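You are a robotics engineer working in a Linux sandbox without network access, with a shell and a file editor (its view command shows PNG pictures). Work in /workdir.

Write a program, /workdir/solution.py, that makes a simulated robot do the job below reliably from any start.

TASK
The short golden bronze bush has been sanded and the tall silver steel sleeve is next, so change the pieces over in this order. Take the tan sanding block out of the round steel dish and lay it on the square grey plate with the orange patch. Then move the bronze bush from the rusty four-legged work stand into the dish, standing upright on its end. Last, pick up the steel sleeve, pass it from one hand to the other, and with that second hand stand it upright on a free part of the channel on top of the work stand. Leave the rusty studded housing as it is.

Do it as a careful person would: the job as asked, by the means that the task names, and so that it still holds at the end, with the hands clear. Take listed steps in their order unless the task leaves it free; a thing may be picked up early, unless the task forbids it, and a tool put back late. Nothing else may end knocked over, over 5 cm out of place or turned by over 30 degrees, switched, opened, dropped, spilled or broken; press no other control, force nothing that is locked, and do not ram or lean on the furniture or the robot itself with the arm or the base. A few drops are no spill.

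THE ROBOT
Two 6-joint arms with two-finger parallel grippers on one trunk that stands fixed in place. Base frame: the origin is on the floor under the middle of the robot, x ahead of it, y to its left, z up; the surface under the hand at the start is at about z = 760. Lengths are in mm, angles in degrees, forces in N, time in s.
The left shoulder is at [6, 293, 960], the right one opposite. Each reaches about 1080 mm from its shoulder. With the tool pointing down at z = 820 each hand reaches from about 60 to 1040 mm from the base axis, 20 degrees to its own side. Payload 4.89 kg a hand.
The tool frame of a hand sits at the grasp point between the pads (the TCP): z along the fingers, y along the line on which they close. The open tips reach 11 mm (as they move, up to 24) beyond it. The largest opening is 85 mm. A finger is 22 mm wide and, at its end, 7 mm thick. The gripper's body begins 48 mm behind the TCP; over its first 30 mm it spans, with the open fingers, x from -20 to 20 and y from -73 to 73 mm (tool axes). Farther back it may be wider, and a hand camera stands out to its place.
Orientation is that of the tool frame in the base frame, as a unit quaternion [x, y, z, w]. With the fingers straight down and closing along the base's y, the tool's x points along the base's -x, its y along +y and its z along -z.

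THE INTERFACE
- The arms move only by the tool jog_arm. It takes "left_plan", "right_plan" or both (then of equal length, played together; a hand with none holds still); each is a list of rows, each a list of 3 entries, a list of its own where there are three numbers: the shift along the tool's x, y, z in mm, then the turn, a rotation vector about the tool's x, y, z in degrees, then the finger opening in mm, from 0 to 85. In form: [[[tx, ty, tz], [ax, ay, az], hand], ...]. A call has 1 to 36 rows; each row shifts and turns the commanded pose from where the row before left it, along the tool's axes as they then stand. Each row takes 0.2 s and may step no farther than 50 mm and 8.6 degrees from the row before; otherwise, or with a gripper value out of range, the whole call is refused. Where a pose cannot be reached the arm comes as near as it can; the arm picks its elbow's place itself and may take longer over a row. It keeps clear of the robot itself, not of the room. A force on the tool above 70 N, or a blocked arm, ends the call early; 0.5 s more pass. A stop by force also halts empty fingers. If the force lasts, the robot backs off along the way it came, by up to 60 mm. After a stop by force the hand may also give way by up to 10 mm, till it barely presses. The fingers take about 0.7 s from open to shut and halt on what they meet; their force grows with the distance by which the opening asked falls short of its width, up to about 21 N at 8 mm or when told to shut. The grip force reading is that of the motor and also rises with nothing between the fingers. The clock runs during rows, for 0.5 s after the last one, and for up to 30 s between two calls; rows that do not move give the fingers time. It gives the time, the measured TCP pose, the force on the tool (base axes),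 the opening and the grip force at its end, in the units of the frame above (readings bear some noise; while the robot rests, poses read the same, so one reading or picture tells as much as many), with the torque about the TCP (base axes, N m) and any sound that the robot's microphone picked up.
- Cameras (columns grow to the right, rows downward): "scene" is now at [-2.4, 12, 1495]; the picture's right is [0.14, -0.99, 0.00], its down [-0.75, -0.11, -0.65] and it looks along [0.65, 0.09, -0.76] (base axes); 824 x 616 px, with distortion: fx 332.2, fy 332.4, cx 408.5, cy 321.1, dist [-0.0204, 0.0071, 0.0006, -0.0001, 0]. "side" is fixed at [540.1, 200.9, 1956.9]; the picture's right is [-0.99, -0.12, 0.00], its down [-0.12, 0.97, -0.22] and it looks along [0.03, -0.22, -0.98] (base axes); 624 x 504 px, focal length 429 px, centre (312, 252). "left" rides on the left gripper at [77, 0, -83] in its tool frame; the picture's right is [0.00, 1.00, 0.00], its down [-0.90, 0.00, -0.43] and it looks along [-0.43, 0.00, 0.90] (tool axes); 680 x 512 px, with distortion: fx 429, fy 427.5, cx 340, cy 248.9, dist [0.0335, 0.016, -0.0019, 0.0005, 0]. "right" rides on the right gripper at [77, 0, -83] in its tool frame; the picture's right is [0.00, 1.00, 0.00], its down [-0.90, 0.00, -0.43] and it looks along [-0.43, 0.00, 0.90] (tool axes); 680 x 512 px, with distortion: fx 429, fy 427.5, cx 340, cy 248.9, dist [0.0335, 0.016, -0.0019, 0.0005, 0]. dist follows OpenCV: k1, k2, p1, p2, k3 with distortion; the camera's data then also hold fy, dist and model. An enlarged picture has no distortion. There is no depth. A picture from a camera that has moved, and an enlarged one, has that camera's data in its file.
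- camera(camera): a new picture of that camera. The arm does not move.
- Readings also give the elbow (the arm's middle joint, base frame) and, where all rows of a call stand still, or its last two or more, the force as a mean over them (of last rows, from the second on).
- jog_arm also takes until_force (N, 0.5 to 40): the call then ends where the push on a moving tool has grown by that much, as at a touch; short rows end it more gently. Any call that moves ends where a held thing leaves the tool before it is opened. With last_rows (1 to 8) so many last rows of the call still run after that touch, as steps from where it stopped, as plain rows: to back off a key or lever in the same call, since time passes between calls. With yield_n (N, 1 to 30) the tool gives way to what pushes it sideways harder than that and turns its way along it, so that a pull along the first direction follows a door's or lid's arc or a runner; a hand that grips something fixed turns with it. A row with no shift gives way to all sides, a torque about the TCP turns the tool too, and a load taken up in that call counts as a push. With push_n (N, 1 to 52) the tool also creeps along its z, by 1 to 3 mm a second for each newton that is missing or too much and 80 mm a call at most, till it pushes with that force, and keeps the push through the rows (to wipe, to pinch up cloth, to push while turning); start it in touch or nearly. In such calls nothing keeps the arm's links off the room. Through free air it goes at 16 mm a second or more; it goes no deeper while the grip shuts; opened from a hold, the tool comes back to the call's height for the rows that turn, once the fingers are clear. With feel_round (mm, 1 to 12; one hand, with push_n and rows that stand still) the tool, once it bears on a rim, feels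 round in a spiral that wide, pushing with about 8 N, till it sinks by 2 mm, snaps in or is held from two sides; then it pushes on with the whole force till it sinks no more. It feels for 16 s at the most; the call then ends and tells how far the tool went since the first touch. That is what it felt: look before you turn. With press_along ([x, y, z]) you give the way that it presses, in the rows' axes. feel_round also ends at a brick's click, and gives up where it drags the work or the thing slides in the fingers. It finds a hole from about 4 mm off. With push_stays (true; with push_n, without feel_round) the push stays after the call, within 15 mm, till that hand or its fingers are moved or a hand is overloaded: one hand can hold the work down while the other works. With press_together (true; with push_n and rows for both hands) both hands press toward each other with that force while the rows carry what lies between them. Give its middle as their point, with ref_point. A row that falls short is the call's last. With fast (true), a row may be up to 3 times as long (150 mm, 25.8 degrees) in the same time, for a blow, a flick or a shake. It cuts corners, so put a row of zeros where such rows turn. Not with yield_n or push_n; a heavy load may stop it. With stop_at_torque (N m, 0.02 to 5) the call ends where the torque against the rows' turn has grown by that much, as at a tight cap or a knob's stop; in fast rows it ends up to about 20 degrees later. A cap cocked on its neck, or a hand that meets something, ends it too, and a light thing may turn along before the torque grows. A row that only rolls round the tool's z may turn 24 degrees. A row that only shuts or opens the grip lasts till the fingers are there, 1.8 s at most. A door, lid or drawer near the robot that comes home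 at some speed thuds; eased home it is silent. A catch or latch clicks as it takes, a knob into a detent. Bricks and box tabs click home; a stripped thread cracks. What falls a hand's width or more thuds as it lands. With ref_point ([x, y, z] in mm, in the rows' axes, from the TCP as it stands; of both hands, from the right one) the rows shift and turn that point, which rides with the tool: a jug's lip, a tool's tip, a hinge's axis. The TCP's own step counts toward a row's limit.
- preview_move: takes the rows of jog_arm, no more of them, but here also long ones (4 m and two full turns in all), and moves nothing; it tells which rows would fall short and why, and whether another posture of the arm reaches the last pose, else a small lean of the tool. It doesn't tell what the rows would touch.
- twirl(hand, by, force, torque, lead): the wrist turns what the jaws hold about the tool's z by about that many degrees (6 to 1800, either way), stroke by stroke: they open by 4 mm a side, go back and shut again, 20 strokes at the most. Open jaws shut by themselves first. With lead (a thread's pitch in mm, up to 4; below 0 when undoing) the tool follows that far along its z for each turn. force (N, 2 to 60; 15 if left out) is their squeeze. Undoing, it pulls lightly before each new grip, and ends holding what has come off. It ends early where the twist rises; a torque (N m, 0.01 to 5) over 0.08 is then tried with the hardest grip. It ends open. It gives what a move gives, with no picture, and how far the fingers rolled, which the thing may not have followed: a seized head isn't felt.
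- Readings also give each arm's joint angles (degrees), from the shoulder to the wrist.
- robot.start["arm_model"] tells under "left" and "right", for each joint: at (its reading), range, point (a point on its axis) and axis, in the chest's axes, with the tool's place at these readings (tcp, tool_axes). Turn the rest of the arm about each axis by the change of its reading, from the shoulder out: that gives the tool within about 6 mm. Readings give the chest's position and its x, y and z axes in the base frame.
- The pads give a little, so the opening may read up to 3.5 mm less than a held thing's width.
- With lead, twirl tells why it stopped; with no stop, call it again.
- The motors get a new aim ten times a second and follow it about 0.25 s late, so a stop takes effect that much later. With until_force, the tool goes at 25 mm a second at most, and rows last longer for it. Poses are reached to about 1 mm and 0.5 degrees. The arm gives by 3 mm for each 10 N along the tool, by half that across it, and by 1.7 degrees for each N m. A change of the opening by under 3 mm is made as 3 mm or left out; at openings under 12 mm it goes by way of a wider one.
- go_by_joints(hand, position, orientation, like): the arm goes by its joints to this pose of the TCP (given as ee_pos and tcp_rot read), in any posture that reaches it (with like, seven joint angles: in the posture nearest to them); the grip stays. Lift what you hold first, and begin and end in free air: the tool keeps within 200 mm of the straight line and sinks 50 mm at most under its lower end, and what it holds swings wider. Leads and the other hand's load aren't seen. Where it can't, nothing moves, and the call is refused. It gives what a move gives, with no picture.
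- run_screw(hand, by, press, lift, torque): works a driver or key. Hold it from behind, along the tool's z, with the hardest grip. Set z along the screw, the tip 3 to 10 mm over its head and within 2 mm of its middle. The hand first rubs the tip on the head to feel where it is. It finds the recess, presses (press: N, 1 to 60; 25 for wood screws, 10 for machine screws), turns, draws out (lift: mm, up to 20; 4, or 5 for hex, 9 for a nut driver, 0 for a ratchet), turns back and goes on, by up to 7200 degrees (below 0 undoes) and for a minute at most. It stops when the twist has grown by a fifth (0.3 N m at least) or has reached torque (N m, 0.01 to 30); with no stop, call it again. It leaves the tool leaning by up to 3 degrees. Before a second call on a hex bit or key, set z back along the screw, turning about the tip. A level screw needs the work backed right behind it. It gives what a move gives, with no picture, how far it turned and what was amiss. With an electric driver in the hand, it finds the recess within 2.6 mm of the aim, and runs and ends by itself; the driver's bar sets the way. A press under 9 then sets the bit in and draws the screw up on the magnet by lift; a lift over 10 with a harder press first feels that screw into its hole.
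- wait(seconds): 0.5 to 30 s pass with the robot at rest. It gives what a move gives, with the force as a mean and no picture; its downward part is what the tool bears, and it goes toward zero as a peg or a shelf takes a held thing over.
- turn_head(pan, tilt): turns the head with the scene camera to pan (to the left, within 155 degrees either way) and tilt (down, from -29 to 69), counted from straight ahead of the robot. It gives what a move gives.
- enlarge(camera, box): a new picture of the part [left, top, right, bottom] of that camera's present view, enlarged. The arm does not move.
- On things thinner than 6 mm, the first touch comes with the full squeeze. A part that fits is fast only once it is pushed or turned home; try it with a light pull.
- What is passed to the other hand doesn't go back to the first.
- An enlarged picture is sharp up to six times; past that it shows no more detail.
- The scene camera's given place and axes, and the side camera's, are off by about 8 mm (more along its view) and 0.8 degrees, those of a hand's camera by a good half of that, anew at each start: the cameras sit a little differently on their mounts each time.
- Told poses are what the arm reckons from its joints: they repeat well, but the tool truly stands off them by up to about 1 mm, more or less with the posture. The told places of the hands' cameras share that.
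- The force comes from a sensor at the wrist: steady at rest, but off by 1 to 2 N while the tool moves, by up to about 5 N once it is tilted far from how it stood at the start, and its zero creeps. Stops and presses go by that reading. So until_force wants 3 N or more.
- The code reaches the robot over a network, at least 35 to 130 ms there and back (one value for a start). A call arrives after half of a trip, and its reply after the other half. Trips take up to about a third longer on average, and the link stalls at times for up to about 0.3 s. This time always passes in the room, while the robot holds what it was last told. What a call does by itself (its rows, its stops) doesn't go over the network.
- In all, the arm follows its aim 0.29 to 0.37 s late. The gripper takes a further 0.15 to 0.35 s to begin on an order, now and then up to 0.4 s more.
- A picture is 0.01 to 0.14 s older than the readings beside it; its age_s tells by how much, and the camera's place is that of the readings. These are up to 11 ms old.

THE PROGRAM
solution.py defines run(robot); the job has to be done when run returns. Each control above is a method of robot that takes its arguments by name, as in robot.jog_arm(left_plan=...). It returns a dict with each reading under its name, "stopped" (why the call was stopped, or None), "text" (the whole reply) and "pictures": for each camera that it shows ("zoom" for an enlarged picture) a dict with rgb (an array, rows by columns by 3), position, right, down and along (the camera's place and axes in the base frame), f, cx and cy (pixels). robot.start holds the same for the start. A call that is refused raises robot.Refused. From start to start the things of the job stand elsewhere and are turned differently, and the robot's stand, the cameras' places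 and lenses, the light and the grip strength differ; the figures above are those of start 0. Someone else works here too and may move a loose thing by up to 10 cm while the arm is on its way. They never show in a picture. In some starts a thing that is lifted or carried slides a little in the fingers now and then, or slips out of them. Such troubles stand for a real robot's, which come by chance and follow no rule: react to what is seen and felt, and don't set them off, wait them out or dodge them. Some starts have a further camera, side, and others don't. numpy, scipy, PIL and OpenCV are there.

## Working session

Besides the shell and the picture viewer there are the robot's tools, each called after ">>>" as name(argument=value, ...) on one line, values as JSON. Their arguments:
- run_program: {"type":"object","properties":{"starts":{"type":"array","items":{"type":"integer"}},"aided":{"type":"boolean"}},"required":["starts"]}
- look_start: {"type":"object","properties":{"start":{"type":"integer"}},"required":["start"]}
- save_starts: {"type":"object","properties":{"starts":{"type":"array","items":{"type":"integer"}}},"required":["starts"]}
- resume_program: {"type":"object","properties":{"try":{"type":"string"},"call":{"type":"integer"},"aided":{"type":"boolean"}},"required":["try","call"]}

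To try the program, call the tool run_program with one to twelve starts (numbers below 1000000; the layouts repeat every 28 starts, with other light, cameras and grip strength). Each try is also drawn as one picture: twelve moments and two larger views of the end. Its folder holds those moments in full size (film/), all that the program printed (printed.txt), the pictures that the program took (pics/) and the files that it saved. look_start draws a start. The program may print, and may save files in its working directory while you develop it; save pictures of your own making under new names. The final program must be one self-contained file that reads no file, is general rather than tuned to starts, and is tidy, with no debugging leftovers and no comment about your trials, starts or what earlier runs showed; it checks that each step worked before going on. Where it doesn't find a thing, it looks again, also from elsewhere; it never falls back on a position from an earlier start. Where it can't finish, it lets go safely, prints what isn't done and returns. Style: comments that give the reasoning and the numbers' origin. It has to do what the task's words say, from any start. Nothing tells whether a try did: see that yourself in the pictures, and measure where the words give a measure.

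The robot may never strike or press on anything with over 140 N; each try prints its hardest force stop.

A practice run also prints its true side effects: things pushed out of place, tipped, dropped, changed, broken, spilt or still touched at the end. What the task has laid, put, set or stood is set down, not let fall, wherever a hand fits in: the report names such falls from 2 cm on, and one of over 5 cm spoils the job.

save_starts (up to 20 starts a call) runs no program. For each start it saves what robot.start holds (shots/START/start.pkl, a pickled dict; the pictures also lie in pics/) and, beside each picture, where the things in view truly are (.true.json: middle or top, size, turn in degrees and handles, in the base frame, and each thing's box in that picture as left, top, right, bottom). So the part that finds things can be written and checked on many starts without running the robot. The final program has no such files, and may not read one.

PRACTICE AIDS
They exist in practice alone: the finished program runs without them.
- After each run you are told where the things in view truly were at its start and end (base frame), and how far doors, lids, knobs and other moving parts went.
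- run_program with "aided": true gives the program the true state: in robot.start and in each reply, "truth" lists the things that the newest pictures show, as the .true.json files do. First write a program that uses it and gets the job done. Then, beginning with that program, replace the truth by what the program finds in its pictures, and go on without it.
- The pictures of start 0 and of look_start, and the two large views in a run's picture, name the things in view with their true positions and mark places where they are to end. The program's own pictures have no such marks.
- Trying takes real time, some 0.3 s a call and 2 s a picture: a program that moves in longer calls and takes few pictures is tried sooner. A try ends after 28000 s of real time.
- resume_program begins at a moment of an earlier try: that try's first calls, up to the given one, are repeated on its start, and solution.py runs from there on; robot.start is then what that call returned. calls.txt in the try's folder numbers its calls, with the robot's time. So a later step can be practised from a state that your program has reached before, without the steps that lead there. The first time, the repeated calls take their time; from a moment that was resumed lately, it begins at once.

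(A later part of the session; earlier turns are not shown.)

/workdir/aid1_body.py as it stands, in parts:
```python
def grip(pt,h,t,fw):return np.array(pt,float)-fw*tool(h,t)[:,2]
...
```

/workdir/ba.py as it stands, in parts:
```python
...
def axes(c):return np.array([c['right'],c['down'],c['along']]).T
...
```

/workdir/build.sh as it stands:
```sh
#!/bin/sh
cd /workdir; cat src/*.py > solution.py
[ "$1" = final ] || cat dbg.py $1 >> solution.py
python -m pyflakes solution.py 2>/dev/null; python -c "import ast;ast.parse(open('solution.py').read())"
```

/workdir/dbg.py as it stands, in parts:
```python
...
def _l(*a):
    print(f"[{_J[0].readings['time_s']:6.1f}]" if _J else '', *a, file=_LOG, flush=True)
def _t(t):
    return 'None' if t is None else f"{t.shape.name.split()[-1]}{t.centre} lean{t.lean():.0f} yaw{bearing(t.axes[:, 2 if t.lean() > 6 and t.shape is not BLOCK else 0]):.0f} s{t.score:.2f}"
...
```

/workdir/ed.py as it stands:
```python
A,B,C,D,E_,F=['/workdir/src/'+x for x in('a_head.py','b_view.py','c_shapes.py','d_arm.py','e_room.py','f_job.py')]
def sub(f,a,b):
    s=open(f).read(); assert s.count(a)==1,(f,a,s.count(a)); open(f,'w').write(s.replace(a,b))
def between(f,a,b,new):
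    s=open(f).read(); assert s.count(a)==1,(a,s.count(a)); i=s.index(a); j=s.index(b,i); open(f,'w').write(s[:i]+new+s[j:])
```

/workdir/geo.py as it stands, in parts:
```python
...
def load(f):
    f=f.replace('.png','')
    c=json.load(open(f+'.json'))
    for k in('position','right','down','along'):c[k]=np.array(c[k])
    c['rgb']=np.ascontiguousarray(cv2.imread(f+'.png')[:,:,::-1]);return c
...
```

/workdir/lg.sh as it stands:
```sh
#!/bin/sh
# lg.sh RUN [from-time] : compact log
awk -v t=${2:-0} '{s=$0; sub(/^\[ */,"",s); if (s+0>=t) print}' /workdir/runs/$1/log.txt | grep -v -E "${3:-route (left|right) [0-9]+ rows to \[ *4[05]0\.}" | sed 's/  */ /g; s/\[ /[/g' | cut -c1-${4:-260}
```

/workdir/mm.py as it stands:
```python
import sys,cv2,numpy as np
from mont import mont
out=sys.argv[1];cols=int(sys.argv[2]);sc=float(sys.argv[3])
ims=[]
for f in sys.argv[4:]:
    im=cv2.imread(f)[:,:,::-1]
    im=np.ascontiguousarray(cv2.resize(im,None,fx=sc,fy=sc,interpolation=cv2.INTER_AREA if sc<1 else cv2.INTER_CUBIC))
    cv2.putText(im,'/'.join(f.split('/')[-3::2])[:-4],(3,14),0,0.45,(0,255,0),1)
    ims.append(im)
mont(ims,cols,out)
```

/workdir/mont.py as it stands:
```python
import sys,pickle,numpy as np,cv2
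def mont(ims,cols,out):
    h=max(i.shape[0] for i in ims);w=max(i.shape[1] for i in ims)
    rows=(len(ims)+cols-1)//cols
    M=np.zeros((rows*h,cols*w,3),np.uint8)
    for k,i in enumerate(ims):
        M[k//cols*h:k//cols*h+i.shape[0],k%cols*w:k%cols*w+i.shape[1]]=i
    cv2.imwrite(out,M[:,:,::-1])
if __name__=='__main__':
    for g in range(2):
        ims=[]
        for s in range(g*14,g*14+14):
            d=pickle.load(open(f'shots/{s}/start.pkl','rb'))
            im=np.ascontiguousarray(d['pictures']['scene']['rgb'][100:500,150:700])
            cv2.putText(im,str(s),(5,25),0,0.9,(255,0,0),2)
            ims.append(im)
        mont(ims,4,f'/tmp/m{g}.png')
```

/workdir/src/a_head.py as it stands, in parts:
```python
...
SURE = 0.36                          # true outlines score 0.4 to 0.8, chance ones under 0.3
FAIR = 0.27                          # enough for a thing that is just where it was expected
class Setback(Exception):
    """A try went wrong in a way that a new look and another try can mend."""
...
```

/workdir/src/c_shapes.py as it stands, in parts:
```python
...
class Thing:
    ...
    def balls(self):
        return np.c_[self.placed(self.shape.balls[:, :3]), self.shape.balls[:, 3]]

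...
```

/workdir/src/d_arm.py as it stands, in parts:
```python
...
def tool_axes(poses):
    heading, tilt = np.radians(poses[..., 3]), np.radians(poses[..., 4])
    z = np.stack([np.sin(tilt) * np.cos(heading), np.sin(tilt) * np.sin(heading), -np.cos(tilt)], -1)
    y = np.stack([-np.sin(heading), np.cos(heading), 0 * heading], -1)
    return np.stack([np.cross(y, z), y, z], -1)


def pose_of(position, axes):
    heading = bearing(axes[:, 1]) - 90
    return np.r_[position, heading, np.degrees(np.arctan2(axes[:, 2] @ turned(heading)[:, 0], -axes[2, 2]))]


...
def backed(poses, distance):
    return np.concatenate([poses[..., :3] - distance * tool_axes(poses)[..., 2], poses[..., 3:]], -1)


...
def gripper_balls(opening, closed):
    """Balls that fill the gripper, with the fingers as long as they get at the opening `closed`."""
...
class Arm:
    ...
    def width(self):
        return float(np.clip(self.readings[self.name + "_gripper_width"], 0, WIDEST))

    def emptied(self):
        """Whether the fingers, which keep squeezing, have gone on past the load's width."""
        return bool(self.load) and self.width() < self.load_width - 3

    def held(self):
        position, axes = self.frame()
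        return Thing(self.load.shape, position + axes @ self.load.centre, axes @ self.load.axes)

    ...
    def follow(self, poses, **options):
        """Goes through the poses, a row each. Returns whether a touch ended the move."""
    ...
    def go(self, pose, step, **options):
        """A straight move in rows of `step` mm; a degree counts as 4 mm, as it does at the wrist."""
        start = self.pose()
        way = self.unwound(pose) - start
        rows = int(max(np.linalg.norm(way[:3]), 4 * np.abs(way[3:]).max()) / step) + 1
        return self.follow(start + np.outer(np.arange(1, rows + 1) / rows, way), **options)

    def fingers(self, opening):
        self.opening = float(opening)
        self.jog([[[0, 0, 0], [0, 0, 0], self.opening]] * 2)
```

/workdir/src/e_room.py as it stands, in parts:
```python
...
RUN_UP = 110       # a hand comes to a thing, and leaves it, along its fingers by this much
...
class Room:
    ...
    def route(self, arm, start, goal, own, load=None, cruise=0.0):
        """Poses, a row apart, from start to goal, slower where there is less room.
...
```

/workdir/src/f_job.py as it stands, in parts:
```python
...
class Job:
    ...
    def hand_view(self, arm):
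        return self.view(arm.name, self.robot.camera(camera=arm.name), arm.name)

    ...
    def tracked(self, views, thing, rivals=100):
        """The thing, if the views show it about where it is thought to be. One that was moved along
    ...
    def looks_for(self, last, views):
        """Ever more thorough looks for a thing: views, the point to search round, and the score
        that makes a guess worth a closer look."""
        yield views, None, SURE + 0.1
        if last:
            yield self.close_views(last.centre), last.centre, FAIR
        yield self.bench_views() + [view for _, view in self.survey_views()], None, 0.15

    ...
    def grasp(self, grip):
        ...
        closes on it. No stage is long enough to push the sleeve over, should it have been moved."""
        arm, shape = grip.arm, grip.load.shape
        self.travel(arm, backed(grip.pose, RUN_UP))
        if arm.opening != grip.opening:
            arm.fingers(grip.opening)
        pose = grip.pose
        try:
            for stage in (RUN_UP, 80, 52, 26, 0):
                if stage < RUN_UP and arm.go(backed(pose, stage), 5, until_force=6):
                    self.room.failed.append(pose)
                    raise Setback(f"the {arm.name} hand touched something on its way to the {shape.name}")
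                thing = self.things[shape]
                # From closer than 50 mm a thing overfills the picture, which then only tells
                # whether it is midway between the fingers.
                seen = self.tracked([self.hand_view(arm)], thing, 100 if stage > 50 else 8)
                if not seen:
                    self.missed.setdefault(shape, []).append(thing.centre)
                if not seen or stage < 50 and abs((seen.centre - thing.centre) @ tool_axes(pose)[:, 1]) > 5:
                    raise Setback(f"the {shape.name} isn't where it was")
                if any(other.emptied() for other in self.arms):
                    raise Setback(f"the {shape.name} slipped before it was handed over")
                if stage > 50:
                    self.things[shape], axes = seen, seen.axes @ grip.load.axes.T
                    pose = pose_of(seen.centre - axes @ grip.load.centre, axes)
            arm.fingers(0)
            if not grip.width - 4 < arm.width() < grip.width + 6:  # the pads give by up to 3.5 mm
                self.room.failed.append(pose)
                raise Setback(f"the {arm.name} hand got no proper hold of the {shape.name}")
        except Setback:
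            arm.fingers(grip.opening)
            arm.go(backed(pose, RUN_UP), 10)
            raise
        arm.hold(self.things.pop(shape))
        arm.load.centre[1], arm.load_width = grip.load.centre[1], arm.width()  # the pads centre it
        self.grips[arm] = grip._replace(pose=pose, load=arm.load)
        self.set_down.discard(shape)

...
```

```bash
cd /workdir && python - <<'E'
from ed import *
sub(F,"        yield views, None, SURE + 0.1\n","        yield views, None, SURE + 0.1 if len(views) < 3 else FAIR\n")
between(F,'                if stage < RUN_UP and arm.go(','        except Setback:','''                if stage < RUN_UP and arm.go(backed(pose, stage), 5, until_force=6):
                    raise Setback(f"the {arm.name} hand touched something on its way to the {shape.name}")
                # From closer than 50 mm a thing overfills the picture, which then only tells
                # whether it is midway between the fingers.
                thing = self.things[shape]
                seen = self.tracked([self.hand_view(arm)], thing, 100 if stage > 50 else 8)
                if not seen or stage < 50 and abs((seen.centre - thing.centre) @ tool_axes(pose)[:, 1]) > 5:
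                    self.missed.setdefault(shape, []).append(thing.centre)
                    raise Setback(f"the {shape.name} isn't where it was")
                if any(other.emptied() for other in self.arms):
                    raise Setback(f"the {shape.name} slipped before it was handed over")
                if stage > 50:
                    self.things[shape], axes = seen, seen.axes @ grip.load.axes.T
                    pose = pose_of(seen.centre - axes @ grip.load.centre, axes)
            arm.fingers(0)
            if not grip.width - 4 < arm.width() < grip.width + 6:  # the pads give by up to 3.5 mm
                raise Setback(f"the {arm.name} hand got no proper hold of the {shape.name}")
''')
sub(F,'''        except Setback:
            arm.fingers(grip.opening)
''','''        except Setback:
            self.room.failed.append(pose)
            arm.fingers(grip.opening)
''')
E
cat > inj.py <<'E'

# ---- practice only: lets go of things part-way through a carry
_PLAN = __PLAN__
_tr = Job.travel
def _tr2(self, arm, goal, cruise=0.0):
    if not hasattr(self, '_todo'):
        key = int(abs(self.robot.start['left_ee_pos'][0] * 10 + self.robot.start['right_ee_pos'][1] * 70))
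        self._rng = np.random.default_rng(key)
        self._todo = [(s, a, self._rng.uniform(lo, hi)) for s, a, lo, hi in _PLAN]
    for item in self._todo:
        if arm.load and item[0] in arm.load.shape.name and item[1] in (None, arm.name):
            self._todo.remove(item)
            own = np.vstack([gripper_balls(arm.width(), arm.width()), arm.load.balls()])
            r = self.room.route(arm, arm.pose(), goal, own, arm.load, cruise)
            d = np.cumsum(np.linalg.norm(np.diff(np.vstack([arm.pose(), r])[:, :3], axis=0), axis=1))
            arm.follow(r[:int(np.searchsorted(d, item[2] * d[-1])) + 1])
            _l('INJECT', item, _t(arm.held())); print('INJECT', item[0], arm.held().centre)
            z = [[0, 0, 0], [0, 0, 0]]
            self.robot.jog_arm(**{arm.name + '_plan': [z + [arm.width() + 6]] * 4})
            self.readings.update(self.robot.jog_arm(**{arm.name + '_plan': [z + [0]] * 2}))
            raise Setback('let go for practice')
    return _tr(self, arm, goal, cruise)
Job.travel = _tr2
E
cat > mkinj.sh <<'E'
#!/bin/sh
cd /workdir; sed "s/__PLAN__/$1/" inj.py > inj_now.py; ./build.sh inj_now.py
E
chmod +x mkinj.sh; ./mkinj.sh "[('block',None,0.25,0.8),('bush',None,0.1,0.9),('sleeve','left',0.25,0.95)]"
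```

```text
(no output)
```

>>> run_program(starts=[3,8,4,9,11,23])

```text
start 3: the program ran to its end; ended at 443 s after 229 calls; force stops 0; side effects: shaft sleeve tipped; bush tipped; shaft sleeve was dropped, not set down; bush was dropped, not set down; picture: runs/015_start3/film.png
truly, at the start (base frame, mm): sanding block middle [630.0, 0.0, 793.0], turned -90.0 degrees; motor base plate middle [507.0, -355.0, 767.0], turned -169.0 degrees; bronze bush middle [983.0, 107.0, 990.0], turned -90.0 degrees; nut dish top [630.0, 0.0, 774.0], turned -90.0 degrees; shaft sleeve middle [445.0, 135.0, 845.0], turned -20.0 degrees
truly, at the end (base frame, mm): sanding block middle [505.0, -354.0, 789.0], turned -90.0 degrees; motor base plate middle [507.0, -355.0, 767.0], turned -169.0 degrees; bronze bush middle [627.0, 0.0, 799.0], turned -173.0 degrees; nut dish top [628.0, -1.0, 774.0], turned -91.0 degrees; shaft sleeve middle [742.0, -40.0, 780.0], turned 5.0 degrees; lattice gate middle [626.0, -686.0, 1183.0], turned to 0.0 degrees (shut 32.0, open -35.0)
truly, parts that move: lattice gate turns from 32 (shut) to -35 (open) degrees: 0 at the start, 0 to 0 on the way, 0 at the end; slatted gate leaf turns from 0 (shut) to 170 (open) degrees: 0 at the start, 0 to 0 on the way, 0 at the end
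INJECT block [ 550.6 -227.8  816.3]
Trying again: let go for practice.
Trying again: the sanding block isn't where it was.
INJECT bush [ 834.1   60.6 1016.8]
Trying again: let go for practice.
INJECT sleeve [ 861.3  125.1 1102.8]
Trying again: let go for practice.
Trying again: what was held has slipped out of the fingers.
Trying again: the left hand touched something on its way to the steel sleeve.
Can't finish: no hand can get a grip of the next thing where it lies.
Not done: pass the steel sleeve from hand to hand and stand it on the channel.

start 8: the program ran to its end; ended at 115 s after 52 calls; force stops 0; side effects: sanding block was dropped, not set down; sanding block was let fall 7 cm into its place; picture: runs/015_start8/film.png
truly, at the start (base frame, mm): sanding block middle [580.0, 50.0, 793.0], turned -90.0 degrees; motor base plate middle [432.0, -148.0, 767.0], turned 165.0 degrees; bronze bush middle [933.0, 157.0, 990.0], turned -90.0 degrees; nut dish top [580.0, 50.0, 774.0], turned -90.0 degrees; shaft sleeve middle [468.0, 45.0, 845.0], turned -83.0 degrees; lattice gate middle [576.0, -636.0, 1183.0], turned to 0.0 degrees (shut 32.0, open -35.0)
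truly, at the end (base frame, mm): sanding block middle [549.0, -102.0, 775.0], turned -82.0 degrees; motor base plate middle [432.0, -148.0, 767.0], turned 165.0 degrees; bronze bush middle [933.0, 157.0, 990.0], turned -90.0 degrees; nut dish top [580.0, 50.0, 774.0], turned -90.0 degrees; shaft sleeve middle [468.0, 45.0, 845.0], turned -83.0 degrees; lattice gate middle [576.0, -636.0, 1183.0], turned to 0.0 degrees (shut 32.0, open -35.0); slatted gate leaf middle [464.0, -691.0, 1186.0], turned to 0.0 degrees (shut 0.0, open 170.0)
truly, parts that move: lattice gate turns from 32 (shut) to -35 (open) degrees: 0 at the start, 0 to 0 on the way, 0 at the end; slatted gate leaf turns from 0 (shut) to 170 (open) degrees: 0 at the start, 0 to 0 on the way, 0 at the end
INJECT block [ 549.2 -104.3  841.4]
Trying again: let go for practice.
Can't finish: no hand can get a grip of the next thing where it lies.
Not done: lay the sanding block on the grey plate.
Not done: stand the bronze bush in the dish.
Not done: pass the steel sleeve from hand to hand and stand it on the channel.

start 4: the program ran to its end; ended at 824 s after 472 calls; force stops 0; side effects: shaft sleeve tipped; bush tipped; bush was dropped, not set down; shaft sleeve was dropped, not set down; picture: runs/015_start4/film.png
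truly, at the start (base frame, mm): sanding block middle [580.0, 50.0, 793.0], turned -90.0 degrees; motor base plate middle [476.0, -184.0, 767.0], turned -91.0 degrees; bronze bush middle [933.0, 157.0, 990.0], turned -90.0 degrees; nut dish top [580.0, 50.0, 774.0], turned -90.0 degrees; shaft sleeve middle [407.0, 135.0, 845.0], turned -87.0 degrees; work stand channel top [951.0, 90.0, 965.0], turned -75.0 degrees; lattice gate middle [576.0, -636.0, 1183.0], turned to 0.0 degrees (shut 32.0, open -35.0)
truly, at the end (base frame, mm): sanding block middle [475.0, -185.0, 789.0], turned -80.0 degrees; motor base plate middle [476.0, -184.0, 767.0], turned -91.0 degrees; bronze bush middle [578.0, 48.0, 799.0], turned 150.0 degrees; nut dish top [577.0, 47.0, 774.0], turned -92.0 degrees; shaft sleeve middle [630.0, 117.0, 780.0], turned 46.0 degrees; lattice gate middle [576.0, -636.0, 1183.0], turned to 0.0 degrees (shut 32.0, open -35.0); slatted gate leaf middle [464.0, -691.0, 1186.0], turned to 0.0 degrees (shut 0.0, open 170.0)
truly, parts that move: lattice gate turns from 32 (shut) to -35 (open) degrees: 0 at the start, 0 to 0 on the way, 0 at the end; slatted gate leaf turns from 0 (shut) to 170 (open) degrees: 0 at the start, 0 to 0 on the way, 0 at the end
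INJECT block [550.3 -16.5 854.9]
Trying again: let go for practice.
INJECT bush [744.8  99.8 926.7]
Trying again: let go for practice.
INJECT sleeve [ 792.6   42.7 1064.6]
Trying again: let go for practice.
Trying again: the left hand fell short of its aim.
Trying again: the left hand touched something on its way to the steel sleeve.
Trying again: the left hand fell short of its aim.
Trying again: the steel sleeve didn't come to rest at the right height.
Trying again: the steel sleeve didn't come to rest at the right height.
Trying again: the steel sleeve didn't come to rest at the right height.
Trying again: the steel sleeve didn't come to rest at the right height.
Trying again: the steel sleeve didn't come to rest at the right height.
Trying again: the steel sleeve didn't come to rest at the right height.
Trying again: the steel sleeve didn't come to rest at the right height.
Trying again: the steel sleeve didn't come to rest at the right height.
Trying again: the steel sleeve didn't come to rest at the right height.
Trying again: the steel sleeve didn't come to rest at the right height.
Trying again: the steel sleeve didn't come to rest at the right height.
Trying again: the steel sleeve didn't come to rest at the right height.
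Trying again: the steel sleeve didn't come to rest at the right height.
Trying again: the steel sleeve didn't come to rest at the right height.
Trying again: the steel sleeve didn't come to rest at the right height.
Trying again: the steel sleeve didn't come to rest at the right height.
Trying again: the steel sleeve didn't come to rest at the right height.
Trying again: the steel sleeve didn't come to rest at the right height.
Trying again: the steel sleeve didn't come to rest at the right height.
Trying again: the steel sleeve didn't come to rest at the right height.
Trying again: the steel sleeve didn't come to rest at the right height.
Trying again: the steel sleeve didn't come to rest at the right height.
Can't finish: too many tries went wrong.
Not done: pass the steel sleeve from hand to hand and stand it on the channel.

start 9: the program ran to its end; ended at 364 s after 199 calls; force stops 0; side effects: bush tipped; picture: runs/015_start9/film.png
truly, at the start (base frame, mm): sanding block middle [580.0, 50.0, 793.0], turned -90.0 degrees; motor base plate middle [415.0, -198.0, 767.0], turned -164.0 degrees; bronze bush middle [933.0, 157.0, 990.0], turned -90.0 degrees; nut dish top [580.0, 50.0, 774.0], turned -90.0 degrees; shaft sleeve middle [745.0, 210.0, 845.0], turned -139.0 degrees
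truly, at the end (base frame, mm): sanding block middle [413.0, -201.0, 789.0], turned -120.0 degrees; motor base plate middle [415.0, -198.0, 767.0], turned -164.0 degrees; bronze bush middle [581.0, 54.0, 799.0], turned -78.0 degrees; nut dish top [581.0, 54.0, 774.0], turned -96.0 degrees; shaft sleeve middle [932.0, 158.0, 1051.0], turned 11.0 degrees; lattice gate middle [577.0, -636.0, 1183.0], turned to 0.0 degrees (shut 32.0, open -35.0); slatted gate leaf middle [464.0, -691.0, 1186.0], turned to 0.0 degrees (shut 0.0, open 170.0)
truly, parts that move: lattice gate turns from 32 (shut) to -35 (open) degrees: 0 at the start, 0 to 0 on the way, 0 at the end; slatted gate leaf turns from 0 (shut) to 170 (open) degrees: 0 at the start, 0 to 0 on the way, 0 at the end
INJECT block [565.8 -94.4 843.6]
Trying again: let go for practice.
INJECT bush [651.5  70.6 858.8]
Trying again: let go for practice.
INJECT sleeve [ 899.6  133.8 1127.3]
Trying again: let go for practice.
Trying again: the left hand fell short of its aim.
Trying again: the steel sleeve didn't come to rest at the right height.
Done: the block is on the plate, the bush in the dish and the sleeve on the channel.

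start 11: the program ran to its end; ended at 397 s after 208 calls; force stops 0; side effects: shaft sleeve tipped; picture: runs/015_start11/film.png
truly, at the start (base frame, mm): sanding block middle [530.0, 100.0, 793.0], turned -90.0 degrees; motor base plate middle [434.0, -333.0, 767.0], turned 86.0 degrees; bronze bush middle [883.0, 207.0, 990.0], turned -90.0 degrees; nut dish top [530.0, 100.0, 774.0], turned -90.0 degrees; shaft sleeve middle [484.0, 263.0, 845.0], turned 75.0 degrees; lattice gate middle [526.0, -586.0, 1183.0], turned to 0.0 degrees (shut 32.0, open -35.0)
truly, at the end (base frame, mm): sanding block middle [430.0, -333.0, 789.0], turned 60.0 degrees; motor base plate middle [434.0, -333.0, 767.0], turned 86.0 degrees; bronze bush middle [529.0, 99.0, 799.0], turned -10.0 degrees; nut dish top [529.0, 100.0, 774.0], turned -90.0 degrees; shaft sleeve middle [921.0, 207.0, 1028.0], turned 178.0 degrees; lattice gate middle [526.0, -586.0, 1183.0], turned to 0.0 degrees (shut 32.0, open -35.0); slatted gate leaf middle [414.0, -641.0, 1186.0], turned to 0.0 degrees (shut 0.0, open 170.0)
truly, parts that move: lattice gate turns from 32 (shut) to -35 (open) degrees: 0 at the start, 0 to 0 on the way, 0 at the end; slatted gate leaf turns from 0 (shut) to 170 (open) degrees: 0 at the start, 0 to 0 on the way, 0 at the end
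INJECT block [503.  -21.4 854.9]
Trying again: let go for practice.
INJECT bush [ 790.5  177.5 1061.9]
Trying again: let go for practice.
Trying again: the steel sleeve isn't where it was.
INJECT sleeve [ 846.6  178.7 1131.9]
Trying again: let go for practice.
Trying again: what was held has slipped out of the fingers.
Can't finish: no hand can get a grip of the next thing where it lies.
Not done: pass the steel sleeve from hand to hand and stand it on the channel.

start 23: the program ran to its end; ended at 133 s after 60 calls; force stops 0; side effects: sanding block was let fall 4 cm into its place; picture: runs/015_start23/film.png
truly, at the start (base frame, mm): sanding block middle [580.0, 0.0, 793.0], turned -90.0 degrees; motor base plate middle [424.0, -187.0, 767.0], turned 11.0 degrees; bronze bush middle [933.0, 107.0, 990.0], turned -90.0 degrees; nut dish top [580.0, 0.0, 774.0], turned -90.0 degrees; shaft sleeve middle [725.0, 11.0, 845.0], turned 10.0 degrees; work stand channel top [951.0, 40.0, 965.0], turned -75.0 degrees
truly, at the end (base frame, mm): sanding block middle [558.0, -30.0, 808.0], turned -103.0 degrees; motor base plate middle [424.0, -187.0, 767.0], turned 11.0 degrees; bronze bush middle [933.0, 107.0, 990.0], turned -90.0 degrees; nut dish top [580.0, 0.0, 774.0], turned -90.0 degrees; shaft sleeve middle [725.0, 11.0, 845.0], turned 10.0 degrees; work stand channel top [951.0, 40.0, 965.0], turned -75.0 degrees; lattice gate middle [576.0, -686.0, 1183.0], turned to 0.0 degrees (shut 32.0, open -35.0); slatted gate leaf middle [464.0, -741.0, 1186.0], turned to 0.0 degrees (shut 0.0, open 170.0)
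truly, parts that move: lattice gate turns from 32 (shut) to -35 (open) degrees: 0 at the start, 0 to 0 on the way, 0 at the end; slatted gate leaf turns from 0 (shut) to 170 (open) degrees: 0 at the start, 0 to 0 on the way, 0 at the end
INJECT block [540.7 -47.5 853.8]
Trying again: let go for practice.
Can't finish: no hand can get a grip of the next thing where it lies.
Not done: lay the sanding block on the grey plate.
Not done: stand the bronze bush in the dish.
Not done: pass the steel sleeve from hand to hand and stand it on the channel.
```

```bash
cd /workdir; ./lg.sh 015_start8 95 "jog|route" 210 | tail -9; echo; ./lg.sh 015_start23 95 "jog|route" 210 | tail -9; ls runs/015_start8/film; python mm.py o.png 3 0.75 $(for s in 8 23 3 4 11 9; do ls runs/015_start$s/pics/*zoom.png | tail -1; done)
```

```text
[95.6] INJECT ('block', None, 0.5786322100673393) block[549.2 -104.3 841.4] lean1 yaw95 s0.00
[99.7] SETBACK let go for practice
[114.6] tracked 2v OK dish[579.6 50. 774. ] lean0 yaw0 s0.56 d[0.1 0.4 0. ] vis2.0 far0.56@0 
[114.6] tracked 2v OK plate[431.4 -148.3 774. ] lean0 yaw75 s0.64 d[-0.1 -0. 0. ] vis1.7 far0.64@0 
[114.6] tracked 2v OK block[551.6 -101.5 771.4] lean1 yaw98 s0.70 d[2.3 2.4 0. ] vis2.0 far0.70@3 
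[114.6] tracked 2v OK bush[934.2 157.9 990. ] lean0 yaw0 s0.31 d[-0.2 0.5 0. ] vis1.1 far0.39@61 
[114.6] tracked 2v OK sleeve[467.6 45. 845. ] lean0 yaw0 s0.63 d[-0. -0.1 0. ] vis2.0 far0.63@0 
[114.6] grips left 0 
[114.6] grips right 0 

[110.2] tracked 2v OK plate[423.8 -188. 774. ] lean0 yaw11 s0.65 d[-0.2 0.1 0. ] vis1.5 far0.64@0 
[110.2] tracked 2v NO block[541.6 -39.3 803.7] lean0 yaw91 s0.17 d[0.9 8.3 0. ] vis2.0 far0.37@23 
[110.2] tracked 1v NO block[542.1 -38.8 803.7] lean0 yaw91 s0.18 d[1.4 8.7 0. ] vis1.0 far0.40@25 
[110.2] guesses 2v None block[632.5 316.4 775. ] lean0 yaw122 s0.41 | block[804. 60.4 980. ] lean0 yaw105 s0.41 | block[780.7 274.4 775. ] lean0 yaw120 s0.40 (7.5s)
[125.8] guesses 3v [540.7 -47.6 803.7] block[557.3 -32.2 807.9] lean18 yaw77 s0.77 | block[559. -32.5 803.1] lean19 yaw-103 s0.60 | block[561.4 -22.9 799.7] lean19 yaw77 s0.46 (3.5s)
[125.8] tracked 2v OK bush[937.9 106.5 990. ] lean0 yaw0 s0.52 d[3.4 -0. 0. ] vis2.0 far0.52@3 
[125.8] tracked 2v OK sleeve[726.6 9.6 845. ] lean0 yaw0 s0.41 d[0.3 -0.1 0. ] vis2.0 far0.41@0 
[125.8] grips left 0 
[125.8] grips right 0 
00_0s.png
01_5s.png
02_12s.png
03_25s.png
04_31s.png
05_64s.png
06_72s.png
07_80s.png
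08_87s.png
09_103s.png
10_112s.png
11_115s.png
```

View /workdir/o.png

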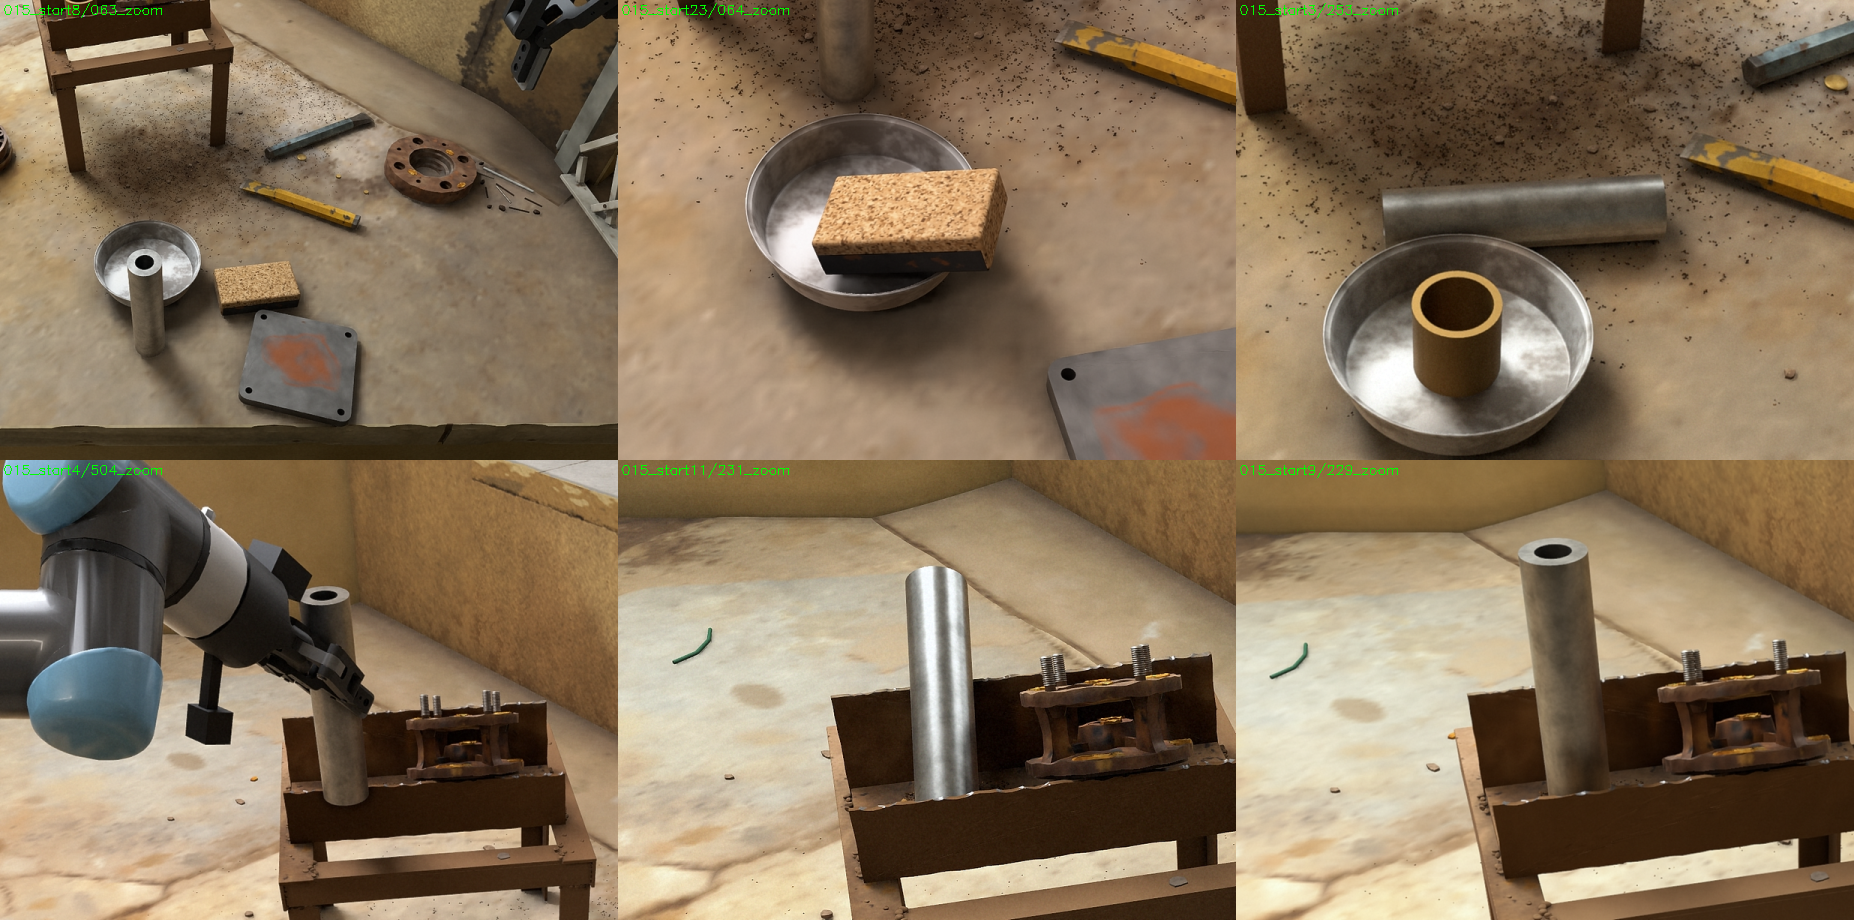

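```bash
cd /workdir && f() { t=$(grep "INJECT ('sleeve" runs/$1/log.txt | sed 's/^\[ *\([0-9.]*\).*/\1/'); ./lg.sh $1 $t "route (left|right) [0-9]+ rows to \[ *4[05]0\.|tracked 2v OK (dish|plate|block|bush)|jog left [0-9]+ +\[ *4[45][0-9]\.. +4[12]|right 0" 185 | head -$2; echo; }; f 015_start3 44; f 015_start4 60
```

```text
[315.2] jog left 10 [858.8 128.3 1123.5 -50. 60.1] w39.5 F[-1.3 -0.4 -14.2] 
[315.2] INJECT ('sleeve', 'left', 0.6402622525160395) sleeve[861.3 125.1 1102.8] lean0 yaw-44 s0.00
[318.7] SETBACK let go for practice
[322.2] route left 6 rows to [979.1 109.8 1110.7 -40. 59.9] gap [30. 28. 27. 29. 32. 26.] via [[881, 125, 1136], [904, 122, 1142], [928, 118, 1142], [952, 114, 1142], [974, 111, 1134], 
[324.8] jog left 6 [978.4 109. 1111.1 -39.8 59.8] w42.8 F[-5.9 -1.8 -8.8] 
[324.8] check_load sleeve[981.4 106.4 1090.4] lean0 yaw-34 s0.00 in tool [15.9 -0. 13.8] s0.00 
[325.9] jog left 1 [978.5 109.7 1112. -39.8 59.7] w42.3 F[-5.8 -2. -8.5] 
[327.6] SETBACK what was held has slipped out of the fingers
[327.6] jog RAISED Setback('what was held has slipped out of the fingers')
[335.3] jog left 9 [953.3 132.8 1181. -40.2 60.1] w0.0 F[-0.7 -0.3 -2.6] 
[341.6] tracked 2v NO sleeve[974.2 102.7 1050. ] lean1 yaw-35 s0.05 d[-9.1 -5.2 0. ] vis0.2 far0.16@93 
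[341.6] tracked 1v NO sleeve[972. 96.6 1050. ] lean1 yaw-35 s-0.01 d[-11.3 -11.2 0. ] vis1.0 far0.12@123 
[341.6] guesses 2v None sleeve[754.8 -39.6 780. ] lean90 yaw95 s0.55 | sleeve[737.7 -41. 780. ] lean90 yaw95 s0.49 | sleeve[1075.9 56.2 780. ] lean90 yaw104 s0.42 (16.3s)
[341.6] route right 15 rows to [763.1 -70.4 971.5 -75. -25. ] gap [100. 100. 100. 100. 100. 100. 100. 100. 100. 100. 82. 87. 80. 88. 78.] 
[363.3] jog right 15 [763.1 -70.2 971.8 -74.8 -24.8] w85.0 F[0.5 0.2 1.6] 
[363.3] route right 11 rows to [656.2 -39.6 947.2 0. 15. ] gap [71. 80. 88. 94. 100. 76. 91. 79. 88. 91. 96.] 
[367.1] jog right 15 [656.1 -40. 947.2 -0.1 15.2] w85.0 F[0.9 1.4 0.7] 
[367.1] route right 8 rows to [705.5 -125. 947.2 60. 15. ] gap [82. 86. 85. 83. 80. 97. 87. 77.] 
[369.7] jog right 8 [705.9 -125.1 946.9 59.9 14.8] w85.0 F[0.3 0.7 1. ] 
[369.7] guesses 3v [754.8 -39.6 780. ] sleeve[744. -40.4 785. ] lean90 yaw96 s0.56 | sleeve[748.9 -39.9 780. ] lean90 yaw96 s0.52 | sleeve[736.4 -42.7 780. ] lean90 yaw97 s0.51 (1.7s)
[369.7] grips left 10 89 [275.9 -5. ] o56 | 109 [275.9 -5. ] o66 | 113 [95.9 -10. ] o56 
[369.7] GRASP left steel sleeve 121 [743.7 -37.6 795.7 95.9 -15. ] 56 40
[369.7] route left 18 rows to [740.8 -9.3 901.9 95.9 -15. ] gap [100. 100. 100. 100. 100. 90. 93. 83. 52.] 
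[376.2] jog left 18 [740.6 -10.6 902.7 95.9 -15.2] w84.8 F[-0.2 -0.4 0. ] 
[377.7] jog left 2 [740.6 -10.4 902.8 95.9 -15.2] w56.0 F[-0.2 -0.5 -0.4] 
[377.7] tracked 1v OK sleeve[745.5 -41.8 785. ] lean90 yaw95 s0.67 d[1.5 -1.4 0. ] vis1.0 far0.59@5 
[380.0] jog left 7 [743.2 -18.5 873.4 95.4 -15.1] w56.0 F[-0.1 -0.5 -0.2] 
[380.0] tracked 1v OK sleeve[745.4 -43.2 785. ] lean90 yaw95 s0.62 d[-0.1 -1.4 0. ] vis1.0 far0.62@1 
[382.1] jog left 6 [744. -27. 845.6 95.4 -15.1] w56.0 F[-0.4 -0.7 0. ] 
[382.1] tracked 1v OK sleeve[746.4 -51.7 785. ] lean90 yaw96 s0.55 d[1. -8.5 0. ] vis1.0 far0.53@2 
[384.1] jog left 6 [746. -42.3 820.5 95.9 -14.7] w56.0 F[-0.1 -0.5 0. ] 
[384.1] tracked 1v OK sleeve[748.2 -46.4 785. ] lean90 yaw94 s0.56 d[1.9 5.3 0. ] vis1.0 far0.57@6 
[386.4] jog left 6 [746.5 -47.4 799.7 95.9 -14.7] w56.3 F[1.6 -1.6 -0.9] stopped in row 6 (left hand): the force on the tool changed 
[386.4] SETBACK the left hand touched something on its way to the steel sleeve
[387.5] jog left 2 [746.1 -47.4 799.9 95.9 -14.7] w56.3 F[2.2 -1. 0.1] 
[390.4] jog left 11 [744. -20.8 902.7 95.9 -14.9] w56.0 F[0. -0.7 -0.5] 
[403.9] jog right 13 [399.7 -299.8 1229.8 0.1 -0. ] w85.0 F[0.8 0.7 0.9] 
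[403.9] tracked 2v NO sleeve[735.7 -40.6 785. ] lean90 yaw96 s0.44 d[-10.6 11.1 0. ] vis2.0 far0.48@28 
[403.9] tracked 1v NO sleeve[735.8 -40.8 785. ] lean90 yaw95 s0.47 d[-10.6 10.9 0. ] vis1.0 far0.47@28 
[403.9] guesses 2v None sleeve[725. -42.3 780. ] lean90 yaw96 s0.48 | sleeve[1075.9 56.4 780. ] lean90 yaw104 s0.42 | sleeve[1066.9 88.7 780. ] lean90 yaw105 s0.40 (16.0s)
[403.9] route right 14 rows to [740.9 -69.9 971.5 -60. -25. ] gap [100. 100. 100. 100. 100. 100. 100. 100. 100. 89. 92. 78. 86. 92.] 
[424.1] jog right 14 [741.8 -69.2 972.6 -59.9 -25. ] w85.0 F[0.4 0.2 1.8] 
[424.1] route right 10 rows to [626.3 -42.3 947.2 0. 15. ] gap [95. 84. 99. 71. 86. 84. 96. 90. 83. 85.] 
[427.9] jog right 10 [626.8 -41.6 947.4 -0.2 14.9] w85.0 F[0.6 1.4 0.2] 

[414.0] jog left 7 [788.5 48.7 1079.6 -57.1 65.4] w39.3 F[-1.1 3.1 -8.2] 
[414.0] INJECT ('sleeve', 'left', 0.42570673734269754) sleeve[792.6 42.7 1064.6] lean2 yaw22 s0.00
[418.1] SETBACK let go for practice
[425.8] jog left 9 [768.9 78.7 1156.7 -57. 65.3] w0.0 F[-0.8 2.4 3.2] 
[431.7] tracked 2v OK sleeve[793. 45.2 844.8] lean2 yaw23 s0.41 d[0.5 2.5 0. ] vis2.0 far0.52@2 
[431.7] grips left 454 14 [-30. 60.] o85 | 14 [-30. 65.] o85 | 14 [-20. 55.] o85 
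[431.7] GRASP left steel sleeve 14 [786.5 45.9 855.8 -30. 60. ] 85.0 40
[431.7] route left 15 rows to [704. 93.5 910.8 -30. 60. ] gap [100. 100. 100. 100. 100. 100. 100. 100. 100. 96. 95. 95. 92. 81. 65.] 
[438.9] jog left 15 [705.3 93.3 912. -29.9 60.2] w85.0 F[-0.5 2.6 3.8] 
[438.9] tracked 1v OK sleeve[797.3 42.1 844.8] lean2 yaw56 s0.54 d[4.9 -0.6 0. ] vis1.0 far0.46@9 
[445.3] jog left 27 [721.4 37.2 895.9 3.1 59.9] w85.0 F[1.1 2.6 2.6] 
[445.3] tracked 1v OK sleeve[792.5 43. 844.8] lean2 yaw87 s0.55 d[-4.8 0.9 0. ] vis1.0 far0.47@102 
[451.4] jog left 26 [750. 13.8 881.3 34.5 59.9] w85.0 F[1.1 0.6 1.9] 
[451.4] tracked 1v OK sleeve[793.7 43.4 844.8] lean2 yaw135 s0.53 d[1.2 0.4 0. ] vis1.0 far0.34@64 
[460.9] jog left 39 [753.3 13.7 880. 38.4 60. ] w85.0 F[1.5 -0.4 0.8] 
[460.9] SETBACK the left hand fell short of its aim
[462.0] jog left 2 [753.3 13.7 880. 38.4 60. ] w85.0 F[1.5 -0.1 1.1] 
[462.9] jog left 18 [753.3 13.7 880. 38.4 60. ] w85.0 F[1.6 0.1 0.9] 
[462.9] SETBACK the left hand fell short of its aim
[471.2] tracked 2v OK sleeve[792.2 41.8 844.8] lean2 yaw134 s0.42 d[-1.6 -1.6 0. ] vis2.0 far0.42@2 
[471.2] grips left 456 15 [20. 55.] o85 | 15 [-20. 55.] o85 | 15 [-30. 65.] o85 
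[471.2] GRASP left steel sleeve 15 [787.8 45.8 856.4 -20. 55. ] 85.0 40
[471.2] route left 14 rows to [703.1 76.6 919.5 -20. 55. ] gap [100. 100. 100. 100. 100. 100. 100. 100. 100. 97. 97. 93. 83. 69.] 
[478.2] jog left 14 [701. 78.1 915.8 -20.1 54.4] w85.0 F[0.3 2.2 3.6] 
[478.2] tracked 1v OK sleeve[799.1 40.3 844.8] lean2 yaw135 s0.43 d[5.4 -3.1 0. ] vis1.0 far0.54@1 
[486.3] jog left 58 [758.1 100.9 907.6 -62.6 55.1] w84.8 F[-1.5 2.1 3.5] stopped in row 36 (left hand): the force on the tool changed 
[486.3] SETBACK the left hand touched something on its way to the steel sleeve
[487.5] jog left 2 [757.8 101. 907.7 -63. 55. ] w84.8 F[-2.5 2. 4. ] 
[490.6] jog left 12 [794.3 141.1 918.4 -89.1 56. ] w85.0 F[-17. 6. 0.9] 
[503.4] jog left 38 [468.1 428.4 1237.7 -2.4 -0.5] w85.0 F[0.5 0.3 0.8] 
[503.4] SETBACK the left hand fell short of its aim
[507.9] tracked 2v OK sleeve[791.1 44. 844.8] lean2 yaw63 s0.43 d[-3.8 0.6 0. ] vis2.0 far0.43@4 
[507.9] grips left 449 14 [-30. 65.] o85 | 14 [-20. 55.] o85 | 14 [-30. 60.] o85 
[507.9] GRASP left steel sleeve 14 [789. 45.4 856.4 -20. 55. ] 85.0 40
[507.9] route left 14 rows to [704.3 76.2 919.5 -20. 55. ] gap [100. 100. 100. 100. 100. 100. 100. 100. 100. 97. 97. 93. 81. 69.] 
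[514.9] jog left 14 [702.5 74.1 921.1 -20.4 55. ] w85.0 F[0. 1.9 3.2] 
[514.9] tracked 1v OK sleeve[793.3 43.7 844.8] lean2 yaw63 s0.47 d[-1.6 0.4 0. ] vis1.0 far0.47@2 
[517.2] jog left 7 [725.9 68.5 902.7 -19.3 55.2] w85.0 F[0.2 2. 3.6] 
[517.2] tracked 1v OK sleeve[790.4 44.7 844.8] lean2 yaw57 s0.49 d[-2.9 1. 0. ] vis1.0 far0.40@123 
[519.4] jog left 6 [746.4 66.2 886.1 -26.5 54.9] w85.0 F[-0.5 2.1 3.5] 
[519.4] tracked 1v OK sleeve[794.5 42.7 844.8] lean2 yaw57 s0.52 d[4.1 -2. 0. ] vis1.0 far0.44@11 
[521.4] jog left 6 [769.6 54.5 871. -26.1 54.9] w85.0 F[-0.4 2.2 3.4] 
[521.4] tracked 1v OK sleeve[792.2 44. 844.8] lean2 yaw58 s0.49 d[-2.3 1.3 0. ] vis1.0 far0.40@3 
[523.5] jog left 6 [789. 45.7 856. -26.1 54.9] w85.0 F[-0.1 2. 3.6] 
[523.5] tracked 1v OK sleeve[797.6 42.2 844.8] lean2 yaw58 s0.43 d[3. -0.5 0. ] vis1.0 far0.43@3 
[526.3] jog left 2 [789. 45.9 855.8 -26. 54.9] w40.0 F[-0.1 2.5 3.5] 
[526.3] route left 21 rows to [928.1 159.4 1100.9 -30. 57.1] gap [8. 23. 21. 15. 21. 27. 31. 42. 26. 26. 26.] via [[789, 46, 861], [789, 46, 902], [789, 46, 952], [789, 46, 1004], [797,
[531.5] jog left 21 [928.3 158. 1102.6 -30.3 57.1] w40.0 F[-0.8 1. -5.6] 
[531.5] check_load sleeve[933.9 154.8 1092. ] lean2 yaw53 s0.00 in tool [5.4 0. 11.2] s0.62 
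[532.9] jog left 2 [928.1 159.5 1102.8 -29.7 55.2] w40.0 F[0.5 1. -5.1] 
[534.0] jog left 7 [927.4 159. 1102.5 -29.7 55.3] w40.0 F[0.3 1.2 -2.9] stopped in row 2 (left hand): the force on the tool changed 
[535.3] jog left 27 [927.3 158.9 1102.5 -29.7 55.3] w40.0 F[0.5 1.7 -2.7] stopped in row 3 (left hand): the force on the tool changed 
[537.2] jog left 6 [928.6 159.3 1131.5 -29.7 55. ] w40.0 F[-0.3 2.2 -8.5] 
[537.2] SETBACK the steel sleeve didn't come to rest at the right height
[540.8] route left 6 rows to [927.9 156. 1101. 0. 54.9] gap [32. 28. 28. 28. 28. 26.] via [[929, 159, 1117], [928, 158, 1106], [928, 158, 1106], [928, 157, 1106], [928, 157, 1106], [928
[543.4] jog left 6 [927.8 155.9 1102.7 -0.4 55.1] w40.0 F[1.1 1.5 -6.4] 
[543.4] check_load sleeve[933.9 155.9 1091.9] lean0 yaw83 s0.00 in tool [5.4 0. 11.2] s0.62 
[544.6] jog left 1 [927.9 155.7 1102.8 0.1 54.6] w40.0 F[1.2 1.3 -5.2] 
[545.6] jog left 7 [927.3 155.6 1102.7 0.1 54.3] w40.0 F[-1.1 1.4 -4.8] stopped in row 3 (left hand): the force on the tool changed 
[546.8] jog left 27 [927.4 155.5 1102.7 0.2 54.6] w40.0 F[0.1 1. -4.3] stopped in row 3 (left hand): the force on the tool changed 
```

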